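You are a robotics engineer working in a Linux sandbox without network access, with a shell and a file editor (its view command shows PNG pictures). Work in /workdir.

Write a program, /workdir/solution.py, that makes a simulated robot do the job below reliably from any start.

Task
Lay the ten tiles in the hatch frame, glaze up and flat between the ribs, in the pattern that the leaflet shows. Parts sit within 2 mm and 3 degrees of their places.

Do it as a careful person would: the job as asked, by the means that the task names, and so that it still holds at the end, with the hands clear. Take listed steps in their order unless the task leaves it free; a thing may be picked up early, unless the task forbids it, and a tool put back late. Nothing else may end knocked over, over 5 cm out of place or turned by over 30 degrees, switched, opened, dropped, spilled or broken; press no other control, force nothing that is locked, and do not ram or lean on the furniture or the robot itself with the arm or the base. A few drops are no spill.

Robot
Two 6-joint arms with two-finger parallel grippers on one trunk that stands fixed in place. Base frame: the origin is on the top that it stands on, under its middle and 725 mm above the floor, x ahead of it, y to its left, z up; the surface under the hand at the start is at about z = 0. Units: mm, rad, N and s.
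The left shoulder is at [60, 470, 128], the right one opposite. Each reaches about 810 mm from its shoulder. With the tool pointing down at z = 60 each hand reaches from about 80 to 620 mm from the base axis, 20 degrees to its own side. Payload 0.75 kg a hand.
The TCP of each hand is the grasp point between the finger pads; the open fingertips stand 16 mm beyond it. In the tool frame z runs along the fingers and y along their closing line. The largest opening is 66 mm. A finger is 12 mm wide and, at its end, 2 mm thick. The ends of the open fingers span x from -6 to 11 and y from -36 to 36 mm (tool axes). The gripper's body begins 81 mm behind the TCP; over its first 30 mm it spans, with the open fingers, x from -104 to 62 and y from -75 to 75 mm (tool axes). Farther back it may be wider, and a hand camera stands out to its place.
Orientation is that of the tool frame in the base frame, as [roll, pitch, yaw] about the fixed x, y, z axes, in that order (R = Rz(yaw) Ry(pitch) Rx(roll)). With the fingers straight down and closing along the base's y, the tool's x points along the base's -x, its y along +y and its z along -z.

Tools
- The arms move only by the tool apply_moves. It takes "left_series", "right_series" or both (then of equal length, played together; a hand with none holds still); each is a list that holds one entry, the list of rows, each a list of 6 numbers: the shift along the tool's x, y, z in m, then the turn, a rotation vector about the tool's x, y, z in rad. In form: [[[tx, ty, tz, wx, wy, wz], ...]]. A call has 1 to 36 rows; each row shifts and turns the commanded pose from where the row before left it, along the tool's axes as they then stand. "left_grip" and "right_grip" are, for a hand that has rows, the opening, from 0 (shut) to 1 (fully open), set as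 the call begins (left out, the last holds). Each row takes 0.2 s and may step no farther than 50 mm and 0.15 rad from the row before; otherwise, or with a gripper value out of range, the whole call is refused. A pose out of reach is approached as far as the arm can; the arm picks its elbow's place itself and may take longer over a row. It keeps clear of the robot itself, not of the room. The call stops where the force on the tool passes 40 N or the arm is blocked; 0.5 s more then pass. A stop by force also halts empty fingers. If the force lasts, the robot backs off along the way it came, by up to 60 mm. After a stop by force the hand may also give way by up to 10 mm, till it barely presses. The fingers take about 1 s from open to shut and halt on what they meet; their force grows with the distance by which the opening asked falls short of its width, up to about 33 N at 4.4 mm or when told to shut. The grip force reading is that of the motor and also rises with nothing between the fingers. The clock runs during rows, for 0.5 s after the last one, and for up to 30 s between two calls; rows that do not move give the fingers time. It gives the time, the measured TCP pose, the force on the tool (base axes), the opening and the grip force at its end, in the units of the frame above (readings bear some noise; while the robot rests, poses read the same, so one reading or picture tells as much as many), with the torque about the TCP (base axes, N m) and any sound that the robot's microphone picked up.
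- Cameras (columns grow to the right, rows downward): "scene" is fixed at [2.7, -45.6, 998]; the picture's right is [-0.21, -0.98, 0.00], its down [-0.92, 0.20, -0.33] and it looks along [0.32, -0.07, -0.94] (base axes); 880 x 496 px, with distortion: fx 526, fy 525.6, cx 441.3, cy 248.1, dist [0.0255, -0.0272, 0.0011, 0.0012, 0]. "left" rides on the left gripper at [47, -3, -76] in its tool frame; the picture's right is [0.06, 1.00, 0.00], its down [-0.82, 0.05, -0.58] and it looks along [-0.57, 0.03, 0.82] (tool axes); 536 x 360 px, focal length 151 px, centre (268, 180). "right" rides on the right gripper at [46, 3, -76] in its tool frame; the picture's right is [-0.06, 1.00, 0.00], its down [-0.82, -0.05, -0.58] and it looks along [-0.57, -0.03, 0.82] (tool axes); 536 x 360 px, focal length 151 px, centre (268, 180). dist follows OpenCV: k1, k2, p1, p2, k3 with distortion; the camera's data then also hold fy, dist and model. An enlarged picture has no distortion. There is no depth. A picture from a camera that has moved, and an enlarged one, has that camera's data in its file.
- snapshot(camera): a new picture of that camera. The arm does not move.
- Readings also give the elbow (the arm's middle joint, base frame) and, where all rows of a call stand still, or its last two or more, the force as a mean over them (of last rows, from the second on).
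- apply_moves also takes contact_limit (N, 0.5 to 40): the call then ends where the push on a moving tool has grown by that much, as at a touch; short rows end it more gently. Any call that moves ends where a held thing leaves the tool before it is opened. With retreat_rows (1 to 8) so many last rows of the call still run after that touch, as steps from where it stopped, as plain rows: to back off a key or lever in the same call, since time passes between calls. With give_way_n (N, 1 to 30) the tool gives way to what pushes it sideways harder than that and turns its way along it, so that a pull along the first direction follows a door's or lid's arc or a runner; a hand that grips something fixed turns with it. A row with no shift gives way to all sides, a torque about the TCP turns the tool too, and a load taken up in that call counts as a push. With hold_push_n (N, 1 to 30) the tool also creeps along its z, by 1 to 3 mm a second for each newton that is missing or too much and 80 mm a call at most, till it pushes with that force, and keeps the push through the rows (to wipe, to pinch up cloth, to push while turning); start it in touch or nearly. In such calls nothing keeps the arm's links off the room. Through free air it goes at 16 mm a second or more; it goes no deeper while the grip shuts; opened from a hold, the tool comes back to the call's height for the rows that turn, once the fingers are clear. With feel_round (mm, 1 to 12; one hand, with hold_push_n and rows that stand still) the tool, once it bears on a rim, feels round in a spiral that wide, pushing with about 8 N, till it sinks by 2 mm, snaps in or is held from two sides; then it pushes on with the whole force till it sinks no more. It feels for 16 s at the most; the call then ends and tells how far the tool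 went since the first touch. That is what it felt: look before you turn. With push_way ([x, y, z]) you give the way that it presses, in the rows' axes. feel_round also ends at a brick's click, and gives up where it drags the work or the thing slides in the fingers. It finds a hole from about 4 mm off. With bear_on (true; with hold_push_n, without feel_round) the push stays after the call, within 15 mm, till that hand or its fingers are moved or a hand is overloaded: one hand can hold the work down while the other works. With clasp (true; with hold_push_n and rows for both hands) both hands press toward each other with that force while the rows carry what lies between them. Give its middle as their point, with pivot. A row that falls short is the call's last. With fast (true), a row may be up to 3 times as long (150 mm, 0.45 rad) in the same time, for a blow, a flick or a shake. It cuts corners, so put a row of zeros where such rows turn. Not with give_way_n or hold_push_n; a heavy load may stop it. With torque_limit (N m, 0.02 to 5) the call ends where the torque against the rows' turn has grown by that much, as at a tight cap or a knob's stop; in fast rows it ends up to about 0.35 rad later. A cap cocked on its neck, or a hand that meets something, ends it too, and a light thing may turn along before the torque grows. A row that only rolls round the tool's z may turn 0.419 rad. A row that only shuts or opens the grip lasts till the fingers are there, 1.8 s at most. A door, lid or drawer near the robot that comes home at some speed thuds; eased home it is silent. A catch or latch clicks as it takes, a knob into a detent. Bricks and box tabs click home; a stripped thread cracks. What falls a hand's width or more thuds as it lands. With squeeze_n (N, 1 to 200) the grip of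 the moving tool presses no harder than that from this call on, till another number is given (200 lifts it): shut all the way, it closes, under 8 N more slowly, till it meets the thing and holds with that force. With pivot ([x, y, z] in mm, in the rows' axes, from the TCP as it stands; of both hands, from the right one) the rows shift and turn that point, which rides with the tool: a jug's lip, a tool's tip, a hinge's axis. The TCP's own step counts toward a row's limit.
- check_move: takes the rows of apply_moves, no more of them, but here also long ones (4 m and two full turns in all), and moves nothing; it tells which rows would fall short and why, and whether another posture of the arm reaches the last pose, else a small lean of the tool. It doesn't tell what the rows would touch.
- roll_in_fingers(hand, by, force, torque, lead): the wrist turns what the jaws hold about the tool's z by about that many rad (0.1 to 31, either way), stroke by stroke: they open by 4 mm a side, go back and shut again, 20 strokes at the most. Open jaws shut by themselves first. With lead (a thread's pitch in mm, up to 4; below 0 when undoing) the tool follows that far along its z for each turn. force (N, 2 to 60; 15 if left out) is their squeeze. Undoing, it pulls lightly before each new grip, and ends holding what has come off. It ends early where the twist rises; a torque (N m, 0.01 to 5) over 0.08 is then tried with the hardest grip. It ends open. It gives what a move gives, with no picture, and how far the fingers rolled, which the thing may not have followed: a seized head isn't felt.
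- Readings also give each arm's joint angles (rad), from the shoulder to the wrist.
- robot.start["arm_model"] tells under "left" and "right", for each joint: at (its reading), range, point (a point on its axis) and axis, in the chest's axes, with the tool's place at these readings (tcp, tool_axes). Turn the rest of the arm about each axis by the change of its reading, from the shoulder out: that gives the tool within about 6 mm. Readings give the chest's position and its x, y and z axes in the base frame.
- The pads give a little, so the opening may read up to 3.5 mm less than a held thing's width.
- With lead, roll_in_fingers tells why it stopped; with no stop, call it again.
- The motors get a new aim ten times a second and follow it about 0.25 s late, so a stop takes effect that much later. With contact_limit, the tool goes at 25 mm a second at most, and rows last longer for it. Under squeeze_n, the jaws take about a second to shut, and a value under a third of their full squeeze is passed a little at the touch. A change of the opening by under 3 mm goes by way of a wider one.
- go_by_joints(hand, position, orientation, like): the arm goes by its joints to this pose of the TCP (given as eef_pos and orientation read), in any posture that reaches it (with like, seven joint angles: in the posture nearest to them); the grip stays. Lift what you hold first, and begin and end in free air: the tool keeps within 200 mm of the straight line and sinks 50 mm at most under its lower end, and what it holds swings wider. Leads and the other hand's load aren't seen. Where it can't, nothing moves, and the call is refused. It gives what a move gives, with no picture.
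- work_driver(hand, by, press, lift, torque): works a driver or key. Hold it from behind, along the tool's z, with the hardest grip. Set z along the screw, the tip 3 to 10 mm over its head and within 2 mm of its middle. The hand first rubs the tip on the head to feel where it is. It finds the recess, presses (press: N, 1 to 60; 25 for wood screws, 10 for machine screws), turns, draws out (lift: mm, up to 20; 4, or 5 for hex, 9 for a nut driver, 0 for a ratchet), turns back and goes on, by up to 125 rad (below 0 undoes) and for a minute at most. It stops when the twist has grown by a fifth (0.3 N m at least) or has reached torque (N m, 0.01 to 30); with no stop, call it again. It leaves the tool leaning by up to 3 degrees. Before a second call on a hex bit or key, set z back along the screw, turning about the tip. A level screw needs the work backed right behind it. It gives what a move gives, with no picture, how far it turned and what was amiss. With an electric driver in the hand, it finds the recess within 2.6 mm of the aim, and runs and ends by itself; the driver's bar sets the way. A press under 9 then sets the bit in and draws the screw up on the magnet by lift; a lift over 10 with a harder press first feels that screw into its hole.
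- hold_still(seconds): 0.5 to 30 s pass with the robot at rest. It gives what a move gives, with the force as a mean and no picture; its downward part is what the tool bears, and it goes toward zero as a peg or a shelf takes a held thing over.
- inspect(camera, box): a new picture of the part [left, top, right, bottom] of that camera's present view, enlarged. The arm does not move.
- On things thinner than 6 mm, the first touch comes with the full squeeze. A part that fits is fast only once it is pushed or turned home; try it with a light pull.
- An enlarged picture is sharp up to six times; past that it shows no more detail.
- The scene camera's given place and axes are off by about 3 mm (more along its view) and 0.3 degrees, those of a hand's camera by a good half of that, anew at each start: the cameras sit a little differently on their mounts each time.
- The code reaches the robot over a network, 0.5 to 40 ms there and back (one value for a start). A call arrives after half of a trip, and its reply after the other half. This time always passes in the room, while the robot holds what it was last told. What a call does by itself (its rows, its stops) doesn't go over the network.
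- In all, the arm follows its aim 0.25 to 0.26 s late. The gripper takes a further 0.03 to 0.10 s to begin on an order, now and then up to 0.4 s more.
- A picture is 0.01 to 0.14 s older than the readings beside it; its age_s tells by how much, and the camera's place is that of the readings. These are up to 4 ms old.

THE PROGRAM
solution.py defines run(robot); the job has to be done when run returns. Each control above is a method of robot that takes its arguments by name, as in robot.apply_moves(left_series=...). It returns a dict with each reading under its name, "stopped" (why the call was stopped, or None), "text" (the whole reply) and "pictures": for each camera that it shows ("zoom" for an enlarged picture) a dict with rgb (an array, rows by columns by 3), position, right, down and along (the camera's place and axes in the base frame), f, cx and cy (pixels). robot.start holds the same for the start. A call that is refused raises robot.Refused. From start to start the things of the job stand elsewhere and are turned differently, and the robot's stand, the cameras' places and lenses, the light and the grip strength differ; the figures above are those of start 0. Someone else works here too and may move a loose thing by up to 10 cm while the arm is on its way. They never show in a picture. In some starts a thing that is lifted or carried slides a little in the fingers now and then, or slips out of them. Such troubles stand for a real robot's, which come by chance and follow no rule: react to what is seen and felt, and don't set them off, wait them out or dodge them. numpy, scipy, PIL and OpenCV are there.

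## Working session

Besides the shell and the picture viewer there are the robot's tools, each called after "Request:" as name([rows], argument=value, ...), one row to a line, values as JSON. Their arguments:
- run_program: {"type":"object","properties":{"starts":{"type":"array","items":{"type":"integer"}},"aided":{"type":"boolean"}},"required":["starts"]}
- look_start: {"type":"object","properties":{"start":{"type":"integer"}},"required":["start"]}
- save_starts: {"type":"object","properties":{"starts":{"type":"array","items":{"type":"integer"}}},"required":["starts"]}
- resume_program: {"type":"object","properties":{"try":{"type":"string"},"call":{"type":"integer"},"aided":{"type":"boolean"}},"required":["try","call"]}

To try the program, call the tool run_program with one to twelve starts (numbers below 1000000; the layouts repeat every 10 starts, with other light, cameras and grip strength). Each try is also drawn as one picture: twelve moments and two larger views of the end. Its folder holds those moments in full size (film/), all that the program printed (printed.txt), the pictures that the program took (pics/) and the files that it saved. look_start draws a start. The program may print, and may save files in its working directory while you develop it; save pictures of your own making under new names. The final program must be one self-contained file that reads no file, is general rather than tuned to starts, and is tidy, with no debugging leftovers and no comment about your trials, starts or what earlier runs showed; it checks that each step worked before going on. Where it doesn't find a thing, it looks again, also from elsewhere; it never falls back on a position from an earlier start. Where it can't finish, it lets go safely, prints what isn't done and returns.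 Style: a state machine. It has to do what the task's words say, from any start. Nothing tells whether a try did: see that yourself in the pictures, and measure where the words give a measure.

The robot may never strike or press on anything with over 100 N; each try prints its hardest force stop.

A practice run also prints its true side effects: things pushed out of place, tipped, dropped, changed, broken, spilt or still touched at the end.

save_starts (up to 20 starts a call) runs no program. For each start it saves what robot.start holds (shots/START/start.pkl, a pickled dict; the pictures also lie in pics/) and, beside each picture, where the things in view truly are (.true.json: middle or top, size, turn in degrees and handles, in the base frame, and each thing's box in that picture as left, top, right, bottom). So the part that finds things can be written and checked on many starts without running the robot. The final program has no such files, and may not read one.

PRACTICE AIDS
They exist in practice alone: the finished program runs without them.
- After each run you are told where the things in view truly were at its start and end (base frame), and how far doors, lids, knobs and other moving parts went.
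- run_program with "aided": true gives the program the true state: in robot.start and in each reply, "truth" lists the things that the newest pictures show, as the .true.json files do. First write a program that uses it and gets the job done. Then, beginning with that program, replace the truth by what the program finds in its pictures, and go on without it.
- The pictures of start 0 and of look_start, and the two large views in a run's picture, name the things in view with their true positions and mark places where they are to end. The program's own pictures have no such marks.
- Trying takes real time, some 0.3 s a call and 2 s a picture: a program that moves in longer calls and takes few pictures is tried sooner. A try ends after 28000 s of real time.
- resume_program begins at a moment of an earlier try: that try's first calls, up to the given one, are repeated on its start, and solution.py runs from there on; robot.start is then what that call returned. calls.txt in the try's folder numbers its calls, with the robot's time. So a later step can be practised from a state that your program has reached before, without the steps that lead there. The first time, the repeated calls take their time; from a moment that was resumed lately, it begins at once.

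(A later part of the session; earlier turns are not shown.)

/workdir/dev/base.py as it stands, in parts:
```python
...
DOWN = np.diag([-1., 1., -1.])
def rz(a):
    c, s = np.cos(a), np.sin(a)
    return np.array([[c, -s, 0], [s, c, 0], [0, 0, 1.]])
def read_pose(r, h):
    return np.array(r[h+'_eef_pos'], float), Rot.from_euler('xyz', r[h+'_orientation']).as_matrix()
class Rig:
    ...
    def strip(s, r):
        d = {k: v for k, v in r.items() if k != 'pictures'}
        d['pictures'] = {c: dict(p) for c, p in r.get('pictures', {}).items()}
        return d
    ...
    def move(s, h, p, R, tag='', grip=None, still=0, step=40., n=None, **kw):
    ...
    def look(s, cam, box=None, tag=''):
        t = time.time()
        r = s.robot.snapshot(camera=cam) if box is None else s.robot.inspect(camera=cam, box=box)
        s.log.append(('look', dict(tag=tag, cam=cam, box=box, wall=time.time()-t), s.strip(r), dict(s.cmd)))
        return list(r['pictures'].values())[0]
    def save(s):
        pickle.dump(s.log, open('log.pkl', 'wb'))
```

View /workdir/v/a.png

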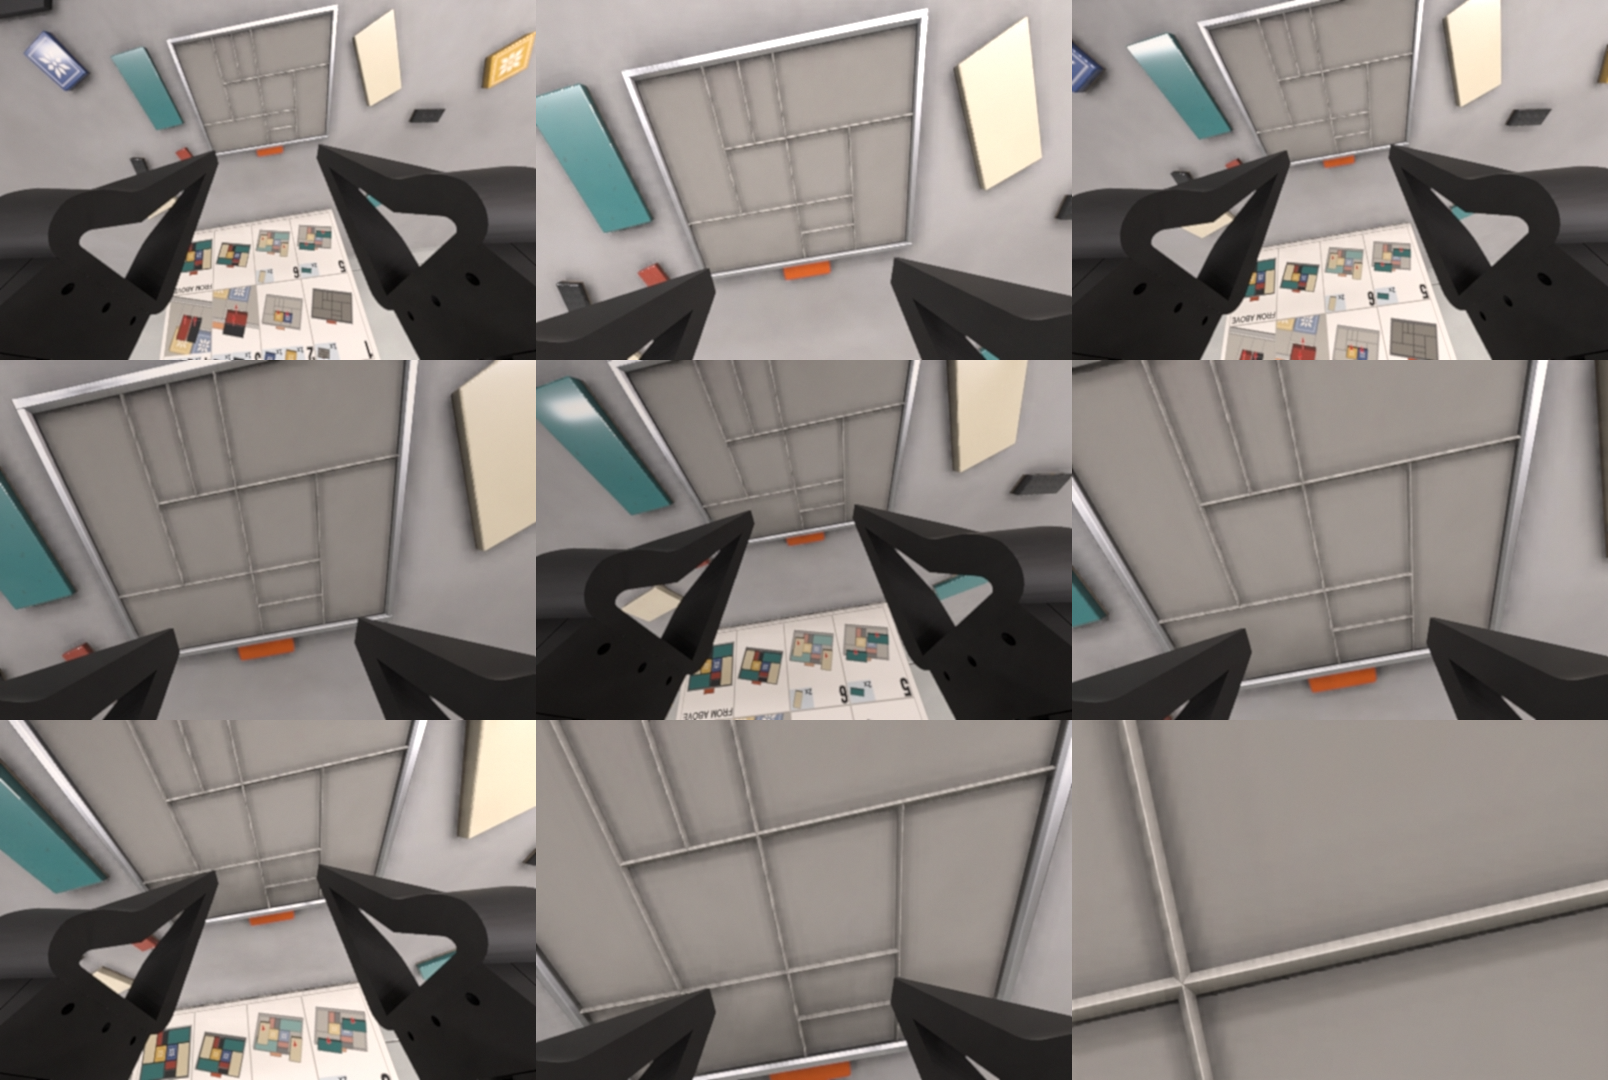

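View /workdir/v/b.png

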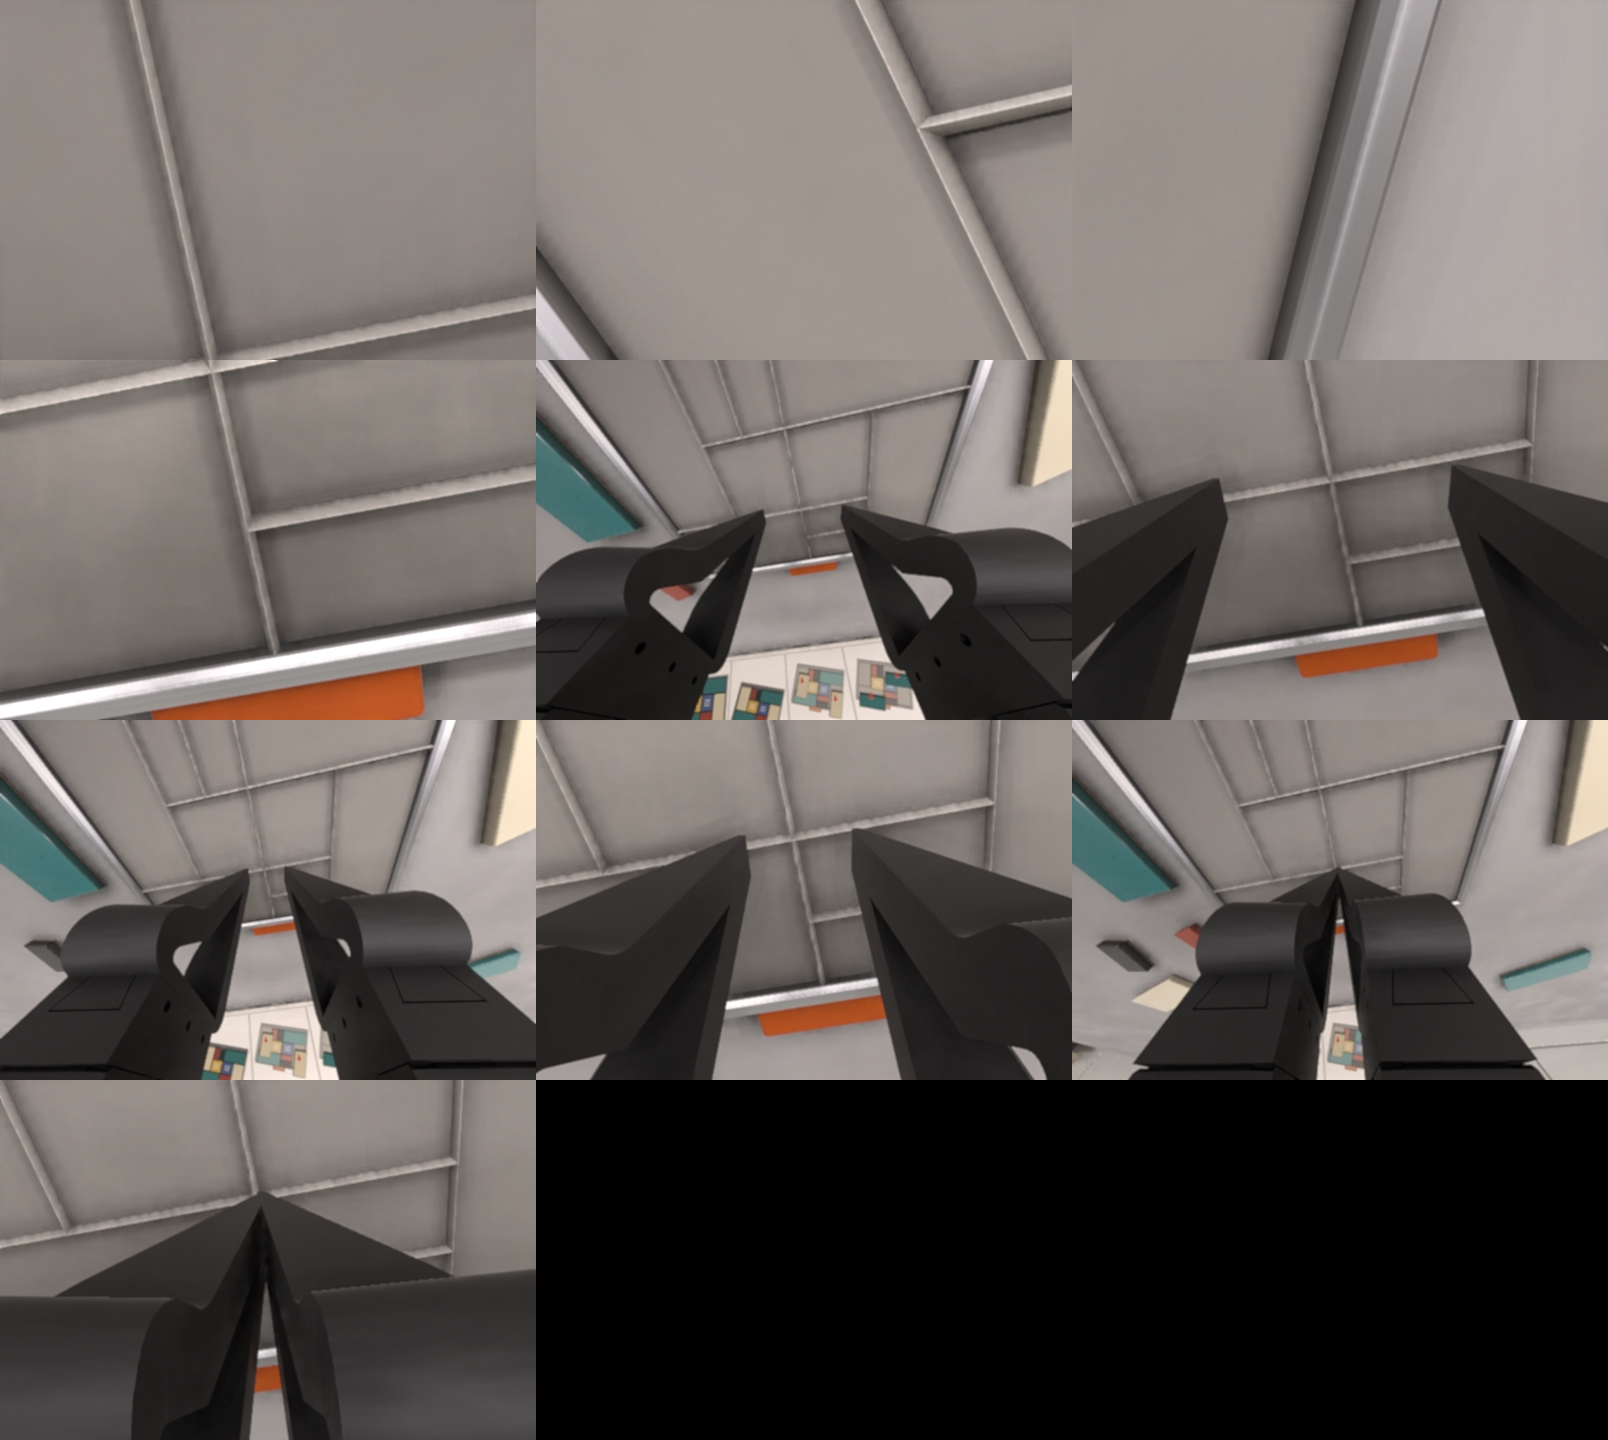

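```bash
cd /workdir && cat > dev/kin.py <<'EOF'
import numpy as np
from scipy.spatial.transform import Rotation as Rot
USED = [0, 1, 3, 4, 5, 6]
def expm(w):
    a = np.linalg.norm(w)
    if a < 1e-12: return np.eye(3)
    k = np.asarray(w)/a
    K = np.array([[0,-k[2],k[1]],[k[2],0,-k[0]],[-k[1],k[0],0]])
    return np.eye(3)+np.sin(a)*K+(1-np.cos(a))*K@K
def logm(R): return Rot.from_matrix(R).as_rotvec()
class Chain:
    def __init__(s, start, h):
        m = start['arm_model'][h]; c = np.array(start['chest position'], float)
        s.at = np.array(m['at'])[USED]
        s.pt = np.array(m['point'])[USED]+c
        ax = np.array(m['axis'])[USED]; s.ax = ax/np.linalg.norm(ax, axis=1)[:, None]
        s.tcp = np.array(m['tcp'])+c
        u, _, vt = np.linalg.svd(np.array(m['tool_axes']).T); s.R = u@vt
        s.range = np.array(m['range'])[USED]
    def fk(s, q, full=False):
        R = np.eye(3); t = np.zeros(3); P = []; A = []
        for i in range(6):
            P.append(R@s.pt[i]+t); A.append(R@s.ax[i])
            E = expm(s.ax[i]*(q[i]-s.at[i]))
            t = t+R@(s.pt[i]-E@s.pt[i]); R = R@E
        p = R@s.tcp+t
        if not full: return p, R@s.R
        P = np.array(P); A = np.array(A)
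        J = np.vstack([np.cross(A, p-P).T, A.T])
        return p, R@s.R, J, P, A
    def ik(s, p, R, q):
        q = np.array(q, float)
        for _ in range(60):
            p1, R1, J, _, _ = s.fk(q, True)
            e = np.r_[p-p1, logm(R@R1.T)*300]; J[3:] *= 300
            if np.abs(e).max() < 1e-3: break
            d = np.linalg.solve(J.T@J+1.0*np.eye(6), J.T@e)
            q += d*min(1, 0.3/np.abs(d).max())
        return q
EOF
cat > dev/an1.py <<'EOF'
import pickle, sys, numpy as np
sys.path.insert(0,'dev')
from kin import *; from base import read_pose
import matplotlib; matplotlib.use('Agg'); import matplotlib.pyplot as plt
np.set_printoptions(precision=4, suppress=True, linewidth=200)
L=pickle.load(open('runs/003_start0/log.pkl','rb'))
h='right'; C=Chain(L[0][2],h)
Q=[];QC=[];E=[]
for k,a,r,cmd in L:
    if k=='move' and a['h']==h:
        q=np.array(r[h+'_joint angles'])[USED]
        p,R=C.fk(q); pr,Rr=read_pose(r,h)
        E.append(np.r_[p-pr,logm(R@Rr.T)])
        Q.append(q);QC.append(C.ik(*cmd[h],q))
Q=np.array(Q);QC=np.array(QC);E=np.array(E)
print(E.mean(0),E.std(0))
f,ax=plt.subplots(6,1,figsize=(12,12))
for j in range(6):
    ax[j].plot(Q[3:,j],'.-');ax[j].plot(QC[3:,j],'.-'); ax[j].grid()
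    ax[j].set_ylim(np.median(QC[:,j])-.035,np.median(QC[:,j])+.035)
plt.tight_layout();plt.savefig('v/a.png',dpi=80)
for i in range(20):
    s=pickle.load(open(f'shots/{i}/start.pkl','rb'))
    P=s['pictures']
    out=[]
    for h in ('left','right'):
        p,R=read_pose(s,h); c=P[h]
        out+= [np.round(R.T@(c['position']-p),1), np.round(R.T@c['along'],3),np.round(R.T@c['right'],3),c['f'],c.get('dist')]
    if i<6: print(i,*out)
    print('   scene',P['scene']['position'],P['scene']['f'],P['scene']['rgb'].shape,P['left']['rgb'].shape,P['left']['f'],P['right']['f'])
EOF
python3 dev/an1.py
```

```text
Traceback (most recent call last):
  File "/workdir/dev/an1.py", line 4, in <module>
    import matplotlib; matplotlib.use('Agg'); import matplotlib.pyplot as plt
    ^^^^^^^^^^^^^^^^^
ModuleNotFoundError: No module named 'matplotlib'
```

```bash
cd /workdir && cat > dev/plot.py <<'EOF'
import numpy as np, cv2
COL=[(200,0,0),(0,0,220),(0,150,0),(0,140,200),(150,0,150),(0,0,0),(150,150,0)]
def panel(series, w=900, h=160, lim=None, title='', xs=None, lines=True):
    im=np.full((h,w,3),255,np.uint8)
    al=np.concatenate([np.asarray(s,float) for s in series]); al=al[np.isfinite(al)]
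    lo,hi=lim if lim else (al.min(),al.max()); hi=max(hi,lo+1e-9)
    n=max(len(s) for s in series)
    for t in np.linspace(lo,hi,5):
        y=int(h-8-(t-lo)/(hi-lo)*(h-16)); cv2.line(im,(60,y),(w,y),(225,225,225)); cv2.putText(im,'%.3g'%t,(0,y+4),0,.38,(0,0,0))
    for k,s in enumerate(series):
        x=np.arange(len(s))/max(n-1,1) if xs is None else (np.asarray(xs[k])-min(map(np.min,xs)))/(max(map(np.max,xs))-min(map(np.min,xs)))
        pts=[(int(65+a*(w-75)),int(np.clip(h-8-(v-lo)/(hi-lo)*(h-16),-5,h+5))) for a,v in zip(x,s) if np.isfinite(v)]
        for p in pts: cv2.circle(im,p,2,COL[k%7],-1)
        if lines and pts: cv2.polylines(im,[np.array(pts)],False,COL[k%7],1,cv2.LINE_AA)
    cv2.putText(im,title,(70,14),0,.45,(0,0,0)); im[-1]=0
    return im
def grid(ims, n):
    ims=list(ims); H=max(i.shape[0] for i in ims); W=max(i.shape[1] for i in ims)
    ims=[cv2.copyMakeBorder(i,0,H-i.shape[0],0,W-i.shape[1],0) for i in ims]
    while len(ims)%n: ims.append(ims[0]*0)
    return np.vstack([np.hstack(ims[i:i+n]) for i in range(0,len(ims),n)])
EOF
python3 - <<'EOF'
import re
s=open('/workdir/dev/an1.py').read()
s=s.replace("import matplotlib; matplotlib.use('Agg'); import matplotlib.pyplot as plt","from plot import *")
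a=s.index("f,ax=plt"); b=s.index("for i in range(20)")
s=s[:a]+"cv2.imwrite('v/a.png',np.vstack([panel([Q[3:,j],QC[3:,j]],lim=(np.median(QC[:,j])-.03,np.median(QC[:,j])+.03)) for j in range(6)]))\n"+s[b:]
open('/workdir/dev/an1.py','w').write(s)
EOF
python3 dev/an1.py
```

```text
[-0.1539  0.019   0.2218 -0.0001  0.     -0.0003] [0.2539 0.2471 0.2893 0.001  0.0009 0.001 ]
0 [ 45.3  -3.3 -74.7] [-0.575  0.034  0.818] [ 0.059  0.998 -0.   ] 151.2 None [ 47.2   1.  -75.2] [-0.575 -0.036  0.818] [-0.06   0.998  0.002] 151.2 None
   scene [  2.7 -45.6 998. ] 526.0 (496, 880, 3) (360, 536, 3) 151.2 151.2
1 [ 45.1  -2.1 -74.7] [-0.574  0.034  0.818] [ 0.058  0.998 -0.001] 151.2 None [ 46.2   0.8 -75.1] [-0.574 -0.033  0.818] [-0.059  0.998 -0.002] 151.2 None
   scene [ 118.9   97.2 1057.8] 549.3 (496, 880, 3) (360, 536, 3) 151.2 151.2
2 [ 45.3  -2.4 -74.8] [-0.575  0.033  0.818] [0.06  0.998 0.001] 151.2 None [ 46.6   1.1 -75.4] [-0.575 -0.034  0.817] [-0.06   0.998 -0.   ] 151.2 None
   scene [ -30.1 -906.7  614.3] 525.0 (496, 880, 3) (360, 536, 3) 151.2 151.2
3 [ 47.8  -3.6 -74.4] [-0.575  0.035  0.818] [ 0.06   0.998 -0.001] 151.2 None [ 47.    4.5 -75.1] [-0.573 -0.035  0.818] [-0.061  0.998 -0.   ] 151.2 None
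   scene [-320.6  321.7  697.9] 658.0 (496, 880, 3) (360, 536, 3) 151.2 151.2
4 [ 46.7  -2.1 -74.9] [-0.573  0.034  0.819] [0.06  0.998 0.   ] 151.2 None [ 47.    3.7 -74.6] [-0.574 -0.035  0.818] [-0.06   0.998  0.   ] 151.2 None
   scene [  19.5  455.6 1367.9] 619.2 (496, 880, 3) (360, 536, 3) 151.2 151.2
5 [ 47.3  -2.2 -74.4] [-0.575  0.035  0.818] [0.061 0.998 0.   ] 151.2 None [ 45.3   3.8 -75.4] [-0.575 -0.034  0.818] [-0.059  0.998 -0.   ] 151.2 None
   scene [ 101.9 -415.1 1050. ] 474.5 (496, 880, 3) (360, 536, 3) 151.2 151.2
   scene [ 131.  -201.6 1023.2] 550.4 (496, 880, 3) (360, 536, 3) 151.2 151.2
   scene [ -44.1  185.2 1366. ] 658.0 (496, 880, 3) (360, 536, 3) 151.2 151.2
   scene [  61.  -898.4  634.5] 612.6 (496, 880, 3) (360, 536, 3) 151.2 151.2
   scene [  -8.4  115.7 1072.1] 458.2 (496, 880, 3) (360, 536, 3) 151.2 151.2
   scene [-121.2 -384.3 1309. ] 658.0 (496, 880, 3) (360, 536, 3) 151.2 151.2
   scene [ 193.9  179.7 1039.7] 528.8 (496, 880, 3) (360, 536, 3) 151.2 151.2
   scene [  41.2 -412.2 1022.8] 474.1 (496, 880, 3) (360, 536, 3) 151.2 151.2
   scene [  10.    75.7 1044.3] 584.3 (496, 880, 3) (360, 536, 3) 151.2 151.2
   scene [  82.2 -100.3 1049.4] 447.9 (496, 880, 3) (360, 536, 3) 151.2 151.2
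   scene [ -66.   -96.5 1034.2] 640.8 (496, 880, 3) (360, 536, 3) 151.2 151.2
   scene [ 108.5 -192.6 1020.6] 564.4 (496, 880, 3) (360, 536, 3) 151.2 151.2
   scene [-213.1 -598.1 1201.4] 658.0 (496, 880, 3) (360, 536, 3) 151.2 151.2
   scene [ -31.3 -368.5 1367.4] 658.0 (496, 880, 3) (360, 536, 3) 151.2 151.2
   scene [ -622.  -1138.6  1312.4] 658.0 (496, 880, 3) (360, 536, 3) 151.2 151.2
```

View /workdir/v/a.png

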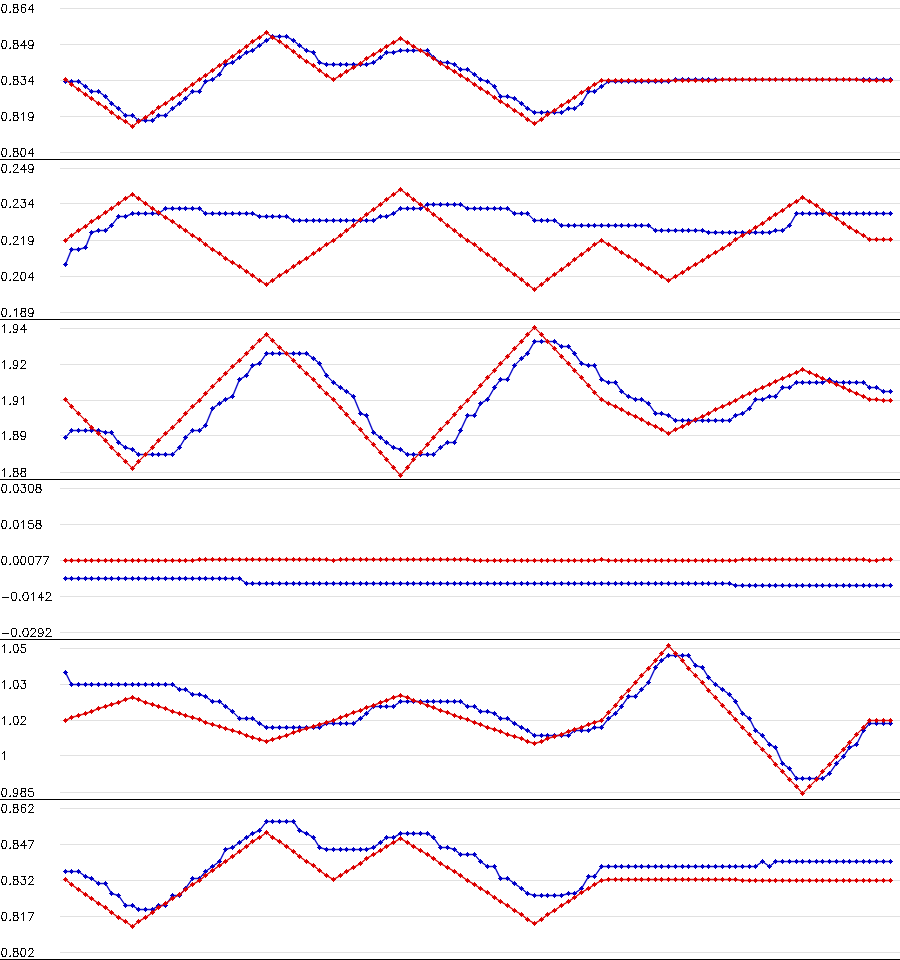

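```bash
cd /workdir && cat > dev/an2.py <<'EOF'
import pickle, sys, numpy as np
sys.path.insert(0,'dev')
from plot import *; from base import *
ims=[]
for i in range(8):
    s=pickle.load(open(f'shots/{i}/start.pkl','rb'))
    c=s['pictures']['right']; p,R=read_pose(s,'right')
    im=cv2.resize(c['rgb'][135:175,200:340,::-1],None,fx=5,fy=5,interpolation=cv2.INTER_CUBIC)
    for y in (-33,33):
        X=p+R@np.array([6,y,16.]); d=X-c['position']
        u=c['cx']+c['f']*d@c['right']/(d@c['along']); v=c['cy']+c['f']*d@c['down']/(d@c['along'])
        cv2.circle(im,(int((u-200)*5),int((v-135)*5)),3,(0,0,255),-1)
    cv2.line(im,(80,0),(80,200),(0,255,0));cv2.line(im,(0,60),(700,60),(0,255,0))
    ims.append(im)
cv2.imwrite('v/a.png',grid(ims,2))
EOF
python3 dev/an2.py
(cat dev/base.py dev/kin.py; cat <<'EOF'
def joint_rows(g, h, C, qs):
    rows = []
    for q in qs:
        p, R = C.fk(q)
        rows += g.rows(h, p, R, n=1); g.cmd[h] = (p, R)
    return rows
def play(g, h, rows, tag):
    g.r = g.robot.apply_moves(**{h+'_series': [rows]})
    g.log.append(('move', dict(tag=tag, h=h, grip=None, wall=0), g.strip(g.r), dict(g.cmd)))
BOX = [103, 0, 433, 222]
def run(robot):
    g = Rig(robot); rng = np.random.default_rng(0)
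    try:
        g.move('left', [250, 400, 250], DOWN)
        h = 'right'; C = Chain(robot.start, h)
        F = np.array([312., -71, 0])
        for k in range(30):
            yaw = rng.choice([0, -np.pi/2, np.pi/2, -2.4, 0.5, -0.8]) if k % 3 == 0 else yaw+rng.normal()*.1
            R = expm(rng.normal(size=3)*.08) @ rz(yaw) @ DOWN
            p = F+[rng.uniform(-60, 60), rng.uniform(-80, 50), rng.uniform(60, 160)] - 20*R[:, 0]
            g.move(h, p, R, 'cal')
            g.look(h, BOX, 'cal')
        p = F+[20, -20, 50]
        g.move(h, p, DOWN, 'base')
        q0 = C.ik(p, DOWN, np.array(g.r[h+'_joint angles'])[USED])
        D = np.array([.006, .02, .009, .01, .008, .005])
        for k in range(10):
            play(g, h, joint_rows(g, h, C, [q0+D*rng.choice([-2, 2], 6)]*2), 'kick')
            amps = np.linspace(1.8, 0.1, 12)
            qs = []
            for i, a in enumerate(amps): qs += [q0+D*a*(-1)**i]*2
            play(g, h, joint_rows(g, h, C, qs+[q0]), 'dither')
            g.look(h, BOX, 'dither')
        for k in range(8):
            play(g, h, joint_rows(g, h, C, [q0+D*rng.choice([-2, 2], 6)]*2), 'kick')
            qs = [q0-3*D]*3+[q0-3*D*(1-t) for t in np.linspace(.2, 1, 5)]
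            play(g, h, joint_rows(g, h, C, qs), 'oneside')
            g.look(h, BOX, 'oneside')
        for k in range(8):
            g.r = robot.hold_still(seconds=1+k); g.log.append(('move', dict(tag='hold', h=h, grip=None, wall=0), g.strip(g.r), dict(g.cmd)))
            g.look(h, BOX, 'hold')
        for ax in range(3):
            for sgn, n in ((1, 5), (-1, 5)):
                for k in range(n):
                    p = p.copy(); p[ax] += sgn*3.0
                    g.move(h, p, DOWN, f'ax{ax}')
                    g.look(h, BOX, f'ax{ax}')
        for T, yaw in (([296, -265], 18), ([255, -359], 10), ([452, -236], -17), ([348, -392], -23), ([448, -390], -105)):
            R = rz(np.radians(yaw))@DOWN
            g.move(h, np.r_[g.cmd[h][0][:2], 80], g.cmd[h][1])
            g.move(h, np.r_[T, 60]+R[:, 0]*20, R, 'tile')
            g.look(h, BOX, 'tile'); g.look(h, [208, 110, 328, 190], 'tiled')
        g.move(h, [300, -150, 150], DOWN)
        g.move('left', [330, 10, 130], rz(-np.pi/2)@DOWN)
        g.look('left', None, 'side')
    finally:
        g.save()
EOF
) > solution.py
```

```text
(no output)
```

View /workdir/v/a.png

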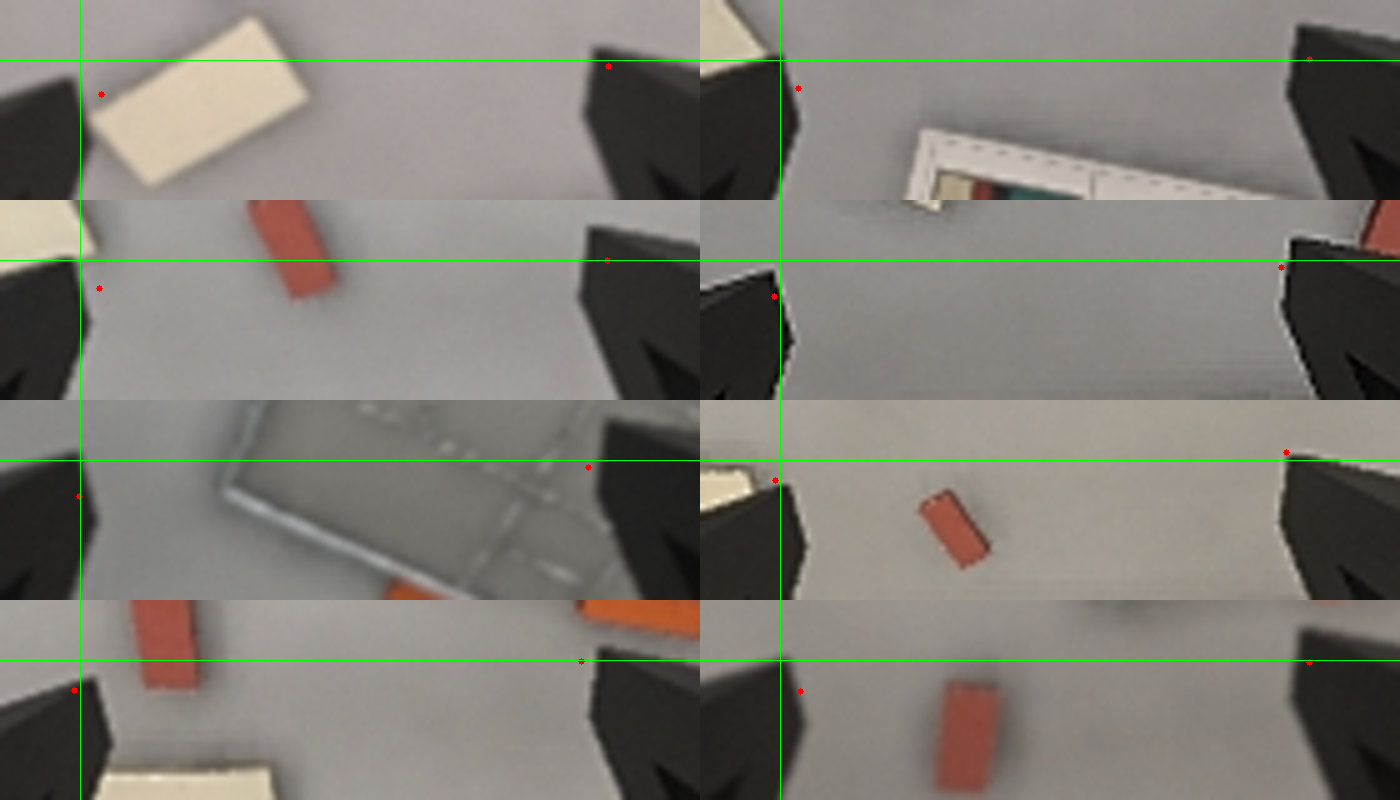

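Request:
run_program(starts=[7], aided=true)

```text
start 7: the program crashed; ended at 72 s after 73 calls; force stops 0; side effects: none; picture: runs/004_start7/film.png
truly, at the start (base frame, mm): hatch frame middle [321.0, -71.0, 7.0], turned -87.0 degrees; long tile middle [296.0, -265.0, 5.0], turned 18.0 degrees; long tile middle [474.0, 254.0, 5.0], turned -105.0 degrees; long tile middle [448.0, -390.0, 5.0], turned -105.0 degrees; long tile middle [237.0, 136.0, 5.0], turned 7.0 degrees; square tile middle [255.0, -359.0, 5.0], turned -80.0 degrees; square tile middle [282.0, 220.0, 5.0], turned -99.0 degrees; narrow tile middle [370.0, 171.0, 5.0], turned -85.0 degrees; narrow tile middle [452.0, -236.0, 5.0], turned -17.0 degrees; narrow tile middle [185.0, 254.0, 5.0], turned -35.0 degrees; narrow tile middle [348.0, -392.0, 5.0], turned -23.0 degrees; leaflet middle [661.0, -113.0, 133.0], turned -96.0 degrees
truly, at the end (base frame, mm): hatch frame middle [321.0, -71.0, 7.0], turned -87.0 degrees; long tile middle [296.0, -265.0, 5.0], turned 18.0 degrees; long tile middle [474.0, 254.0, 5.0], turned -105.0 degrees; long tile middle [448.0, -390.0, 5.0], turned -105.0 degrees; long tile middle [237.0, 136.0, 5.0], turned 7.0 degrees; square tile middle [255.0, -359.0, 5.0], turned -80.0 degrees; square tile middle [282.0, 220.0, 5.0], turned -99.0 degrees; narrow tile middle [370.0, 171.0, 5.0], turned -85.0 degrees; narrow tile middle [452.0, -236.0, 5.0], turned -17.0 degrees; narrow tile middle [185.0, 254.0, 5.0], turned -35.0 degrees; narrow tile middle [348.0, -392.0, 5.0], turned -23.0 degrees; leaflet middle [661.0, -113.0, 133.0], turned -96.0 degrees
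Traceback (most recent call last):
  File "solution.py", line 116, in run
    play(g, h, joint_rows(g, h, C, qs+[q0]), 'dither')
    ~~~~^^^^^^^^^^^^^^^^^^^^^^^^^^^^^^^^^^^^^^^^^^^^^^
  File "solution.py", line 92, in play
    g.r = g.robot.apply_moves(**{h+'_series': [rows]})
          ~~~~~~~~~~~~~~~~~~~^^^^^^^^^^^^^^^^^^^^^^^^^
Refused: row 1 steps farther than a row can; nothing moved
```

```bash
cd /workdir && sed -i 's/rows += g.rows(h, p, R, n=1); g.cmd/rows += g.rows(h, p, R, step=49.); g.cmd/; s/for k in range(30):/for k in range(12):/; s/default_rng(0)/default_rng(1)/' solution.py
```

```text
(no output)
```

Request:
run_program(starts=[7], aided=true)

```text
start 7: the program ran to its end; ended at 199 s after 179 calls; force stops 0; side effects: none; picture: runs/005_start7/film.png
truly, at the start (base frame, mm): hatch frame middle [321.0, -71.0, 7.0], turned -87.0 degrees; long tile middle [296.0, -265.0, 5.0], turned 18.0 degrees; long tile middle [474.0, 254.0, 5.0], turned -105.0 degrees; long tile middle [448.0, -390.0, 5.0], turned -105.0 degrees; long tile middle [237.0, 136.0, 5.0], turned 7.0 degrees; square tile middle [255.0, -359.0, 5.0], turned -80.0 degrees; square tile middle [282.0, 220.0, 5.0], turned -99.0 degrees; narrow tile middle [370.0, 171.0, 5.0], turned -85.0 degrees; narrow tile middle [452.0, -236.0, 5.0], turned -17.0 degrees; narrow tile middle [185.0, 254.0, 5.0], turned -35.0 degrees; narrow tile middle [348.0, -392.0, 5.0], turned -23.0 degrees; leaflet middle [661.0, -113.0, 133.0], turned -96.0 degrees
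truly, at the end (base frame, mm): hatch frame middle [321.0, -71.0, 7.0], turned -87.0 degrees; long tile middle [296.0, -265.0, 5.0], turned 18.0 degrees; long tile middle [474.0, 254.0, 5.0], turned -105.0 degrees; long tile middle [448.0, -390.0, 5.0], turned -105.0 degrees; long tile middle [237.0, 136.0, 5.0], turned 7.0 degrees; square tile middle [255.0, -359.0, 5.0], turned -80.0 degrees; square tile middle [282.0, 220.0, 5.0], turned -99.0 degrees; narrow tile middle [370.0, 171.0, 5.0], turned -85.0 degrees; narrow tile middle [452.0, -236.0, 5.0], turned -17.0 degrees; narrow tile middle [185.0, 254.0, 5.0], turned -35.0 degrees; narrow tile middle [348.0, -392.0, 5.0], turned -23.0 degrees; leaflet middle [661.0, -113.0, 133.0], turned -96.0 degrees
```

```bash
cd /workdir && python3 -c "
import pickle, sys, numpy as np, cv2
sys.path.insert(0,'dev')
from plot import *
L=pickle.load(open('runs/005_start7/log.pkl','rb'))
ims=[list(r['pictures'].values())[0]['rgb'][...,::-1] for k,a,r,c in L if k=='look' and a['tag'] in ('tile','tiled','side')]
cv2.imwrite('v/a.png',grid(ims,3))
L=pickle.load(open('runs/004_start7/log.pkl','rb'))
ims=[list(r['pictures'].values())[0]['rgb'][...,::-1] for k,a,r,c in L if k=='look']
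cv2.imwrite('v/b.png',grid(ims[:27:3],3))
"
```

```text
(no output)
```

View /workdir/v/a.png

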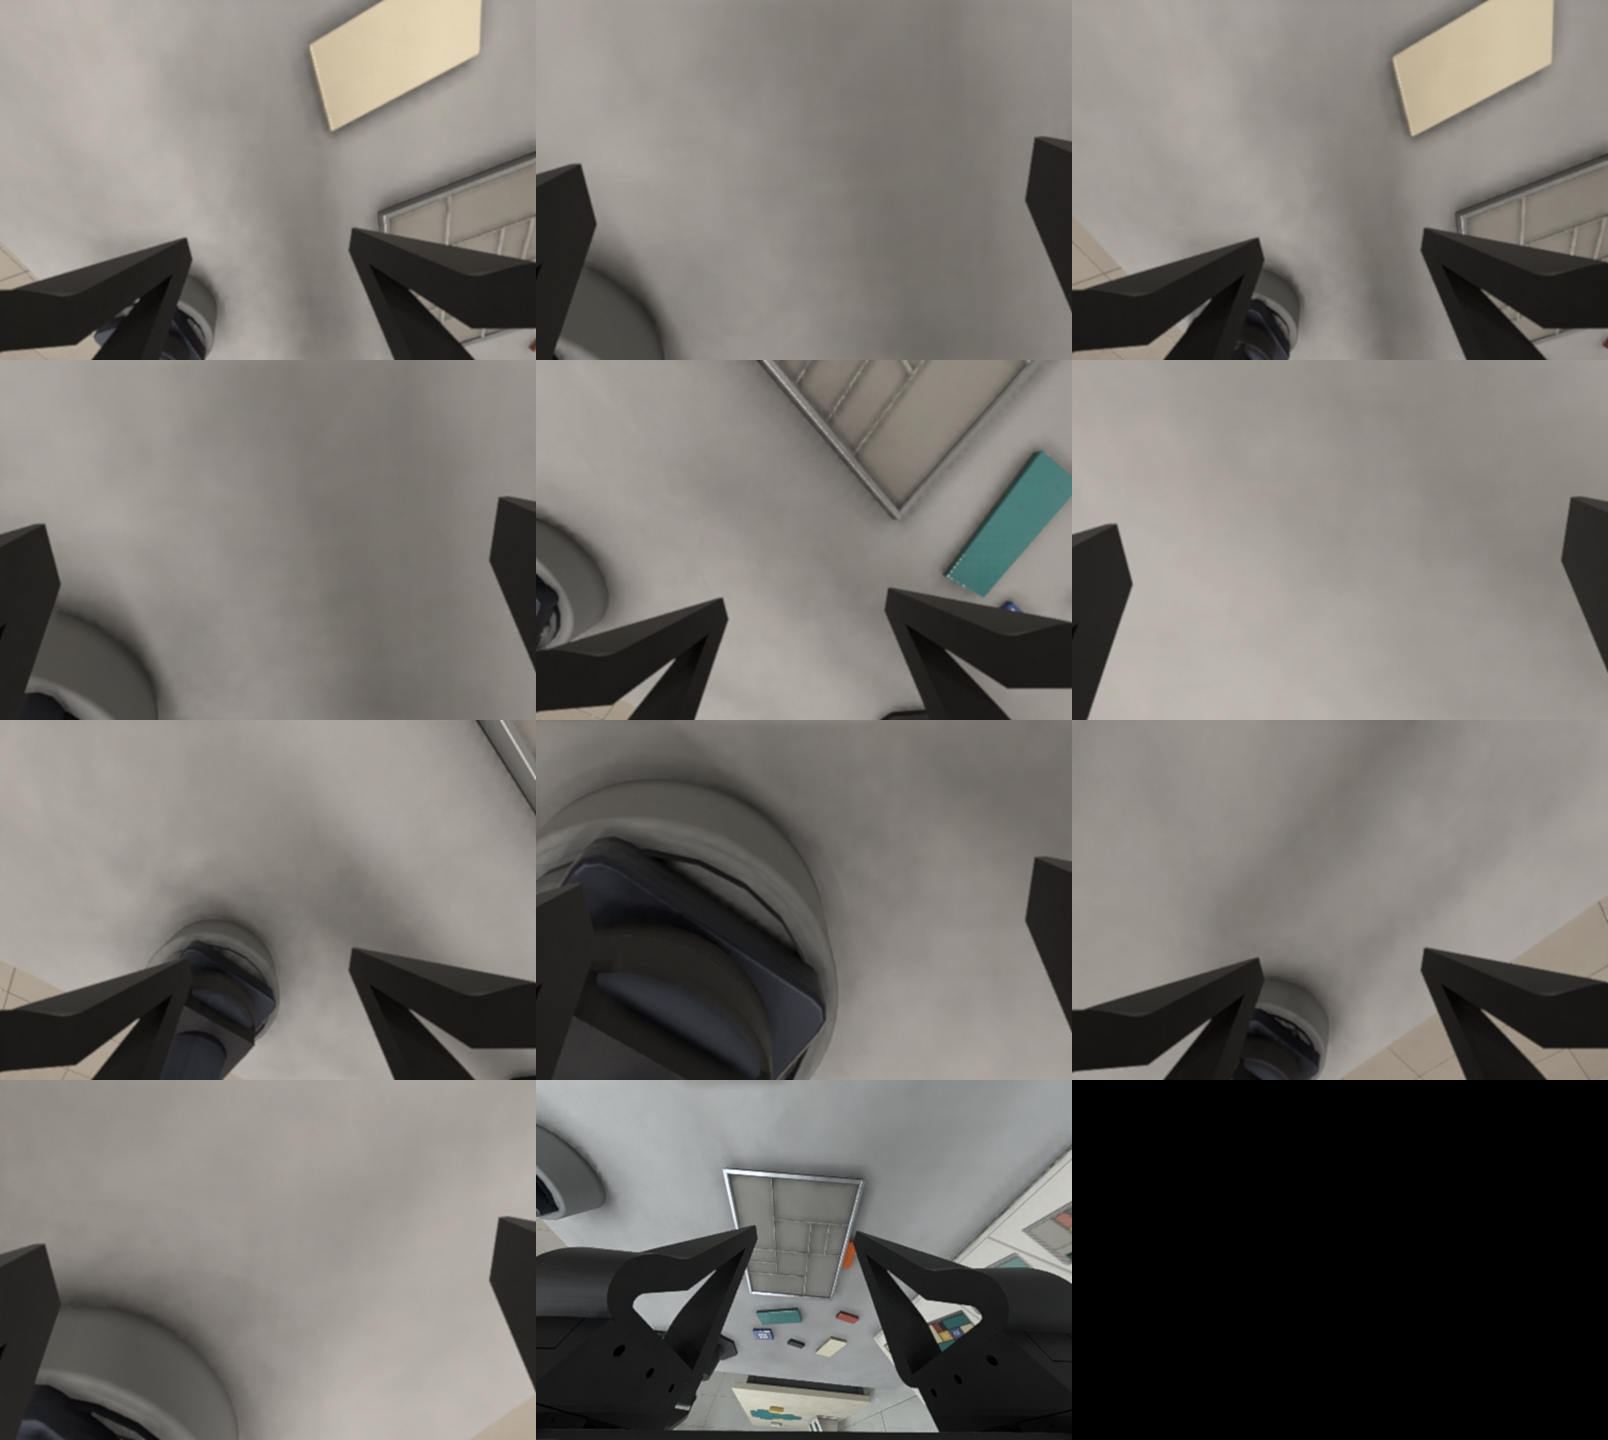

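```bash
cd /workdir && python3 -c "
import pickle, numpy as np, sys
sys.path.insert(0,'dev')
from kin import *; from base import read_pose
np.set_printoptions(precision=1, suppress=True, linewidth=200)
for run in ('004','005'):
  L=pickle.load(open(f'runs/{run}_start7/log.pkl','rb'))
  n=0
  for i,(k,a,r,cmd) in enumerate(L):
    if k=='move':
        h=a['h']; p,R=read_pose(r,h)
        e=p-cmd[h][0]
        if (np.abs(e).max()>14 or a['tag']=='base') and n<5:
            n+=1
            print(run,i,a['tag'],r['clock'],cmd[h][0],e,np.degrees(logm(R@cmd[h][1].T)),[x for j,x in enumerate(r[h+'_joint angles']) if j!=2], r['text'][:r['text'].index('clock')])
"
```

```text
004 8 cal 8.6 [ 311.5 -114.9  157.5] [ -1.3  -1.8 -27.7] [-3.1  0.7 14.7] [0.944, 0.244, 1.583, 0.026, 1.253, 3.051] 
004 10 cal 9.4 [ 281.8 -144.2  132.9] [28.8 27.1 -2.6] [ 5.6 -2.5 25.9] [0.942, 0.243, 1.581, 0.024, 1.255, 3.054] 
004 12 cal 10.4 [ 348.3 -116.7  116. ] [ 7.9 51.2 19.6] [ 6.3 -3.2 25.4] [0.918, 0.396, 1.34, 0.052, 1.232, 2.944] 
004 14 cal 12.4 [ 359.2 -141.3  120.2] [18.6 61.6 17.6] [ 6.6 -3.5 25.3] [0.813, 0.457, 1.239, 0.19, 1.354, 1.881] 
004 16 cal 13.2 [ 358.8 -163.2   91.5] [30.9 71.3 13.7] [ 6.6 -2.9 25.3] [0.782, 0.456, 1.354, 0.19, 1.22, 1.766] 
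005 14 cal 14.1 [313.1 -73.1  74.9] [-43.   -4.2  40.8] [  3.5   1.1 -30.4] [1.1, 0.307, 1.536, -0.047, 1.253, -3.061] 
005 16 cal 14.9 [ 348.1 -146.1   66.7] [-78.  65.  41.] [ -2.6  -3.2 -30.9] [1.096, 0.307, 1.566, -0.047, 1.229, -3.06] 
005 18 cal 16.1 [ 281.9 -169.8  123.1] [-79.8 100.3  29.4] [ -3.6  -3.2 -30.8] [1.267, 0.234, 1.52, -0.082, 1.377, -2.749] 
005 20 cal 17.7 [263.3 -81.6 140.3] [-35.1  96.9  41.8] [ -1.4  -3.2 -30.6] [1.285, 0.733, 0.611, -0.131, 1.916, -2.115] 
005 22 cal 18.9 [285.8 -84.9  63.9] [-37.7  83.5  26.6] [ -3.7  -3.5 -30.7] [1.18, 0.579, 1.18, 0.024, 1.403, -1.983] 
```

```bash
cd /workdir
python3 - <<'EOF'
s=open('/workdir/solution.py').read()
s=s.replace("rng.choice([0, -np.pi/2, np.pi/2, -2.4, 0.5, -0.8])","[0, -1.2, 0, 1.2, 2.2, 3.0, 1.5, 0][k//3]").replace("for k in range(12):","for k in range(24):")
s=s.replace("rng.uniform(-80, 50)","rng.uniform(-80, 20)").replace("rng.uniform(60, 160)","rng.uniform(50, 140)")
s=s.replace("([448, -390], -105)","([448, -390], 75)")
s=s.replace("""        g.move(h, [300, -150, 150], DOWN)
        g.move('left', [330, 10, 130], rz(-np.pi/2)@DOWN)
        g.look('left', None, 'side')
""","""        g.move(h, [330, -130, 60], rz(np.pi/2)@DOWN)
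        g.look('scene', None, 'side')
""")
open('/workdir/solution.py','w').write(s)
EOF
```

```text
(no output)
```

Request:
run_program(starts=[7], aided=true)

```text
start 7: the program ran to its end; ended at 210 s after 202 calls; force stops 0; side effects: none; picture: runs/006_start7/film.png
truly, at the start (base frame, mm): hatch frame middle [321.0, -71.0, 7.0], turned -87.0 degrees; long tile middle [296.0, -265.0, 5.0], turned 18.0 degrees; long tile middle [474.0, 254.0, 5.0], turned -105.0 degrees; long tile middle [448.0, -390.0, 5.0], turned -105.0 degrees; long tile middle [237.0, 136.0, 5.0], turned 7.0 degrees; square tile middle [255.0, -359.0, 5.0], turned -80.0 degrees; square tile middle [282.0, 220.0, 5.0], turned -99.0 degrees; narrow tile middle [370.0, 171.0, 5.0], turned -85.0 degrees; narrow tile middle [452.0, -236.0, 5.0], turned -17.0 degrees; narrow tile middle [185.0, 254.0, 5.0], turned -35.0 degrees; narrow tile middle [348.0, -392.0, 5.0], turned -23.0 degrees; leaflet middle [661.0, -113.0, 133.0], turned -96.0 degrees
truly, at the end (base frame, mm): hatch frame middle [321.0, -71.0, 7.0], turned -87.0 degrees; long tile middle [296.0, -265.0, 5.0], turned 18.0 degrees; long tile middle [474.0, 254.0, 5.0], turned -105.0 degrees; long tile middle [448.0, -390.0, 5.0], turned -105.0 degrees; long tile middle [237.0, 136.0, 5.0], turned 7.0 degrees; square tile middle [255.0, -359.0, 5.0], turned -80.0 degrees; square tile middle [282.0, 220.0, 5.0], turned -99.0 degrees; narrow tile middle [370.0, 171.0, 5.0], turned -85.0 degrees; narrow tile middle [452.0, -236.0, 5.0], turned -17.0 degrees; narrow tile middle [185.0, 254.0, 5.0], turned -35.0 degrees; narrow tile middle [348.0, -392.0, 5.0], turned -23.0 degrees;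 leaflet middle [661.0, -113.0, 133.0], turned -96.0 degrees
```

```bash
cd /workdir && python3 -c "
import pickle, sys, numpy as np, cv2
sys.path.insert(0,'dev')
from plot import *
L=pickle.load(open('runs/006_start7/log.pkl','rb'))
ims=[list(r['pictures'].values())[0]['rgb'][...,::-1] for k,a,r,c in L if k=='look' and a['tag'] in ('tile','tiled')]
cv2.imwrite('v/a.png',grid(ims[:1]+ims[2:],3))
"
```

```text
(no output)
```

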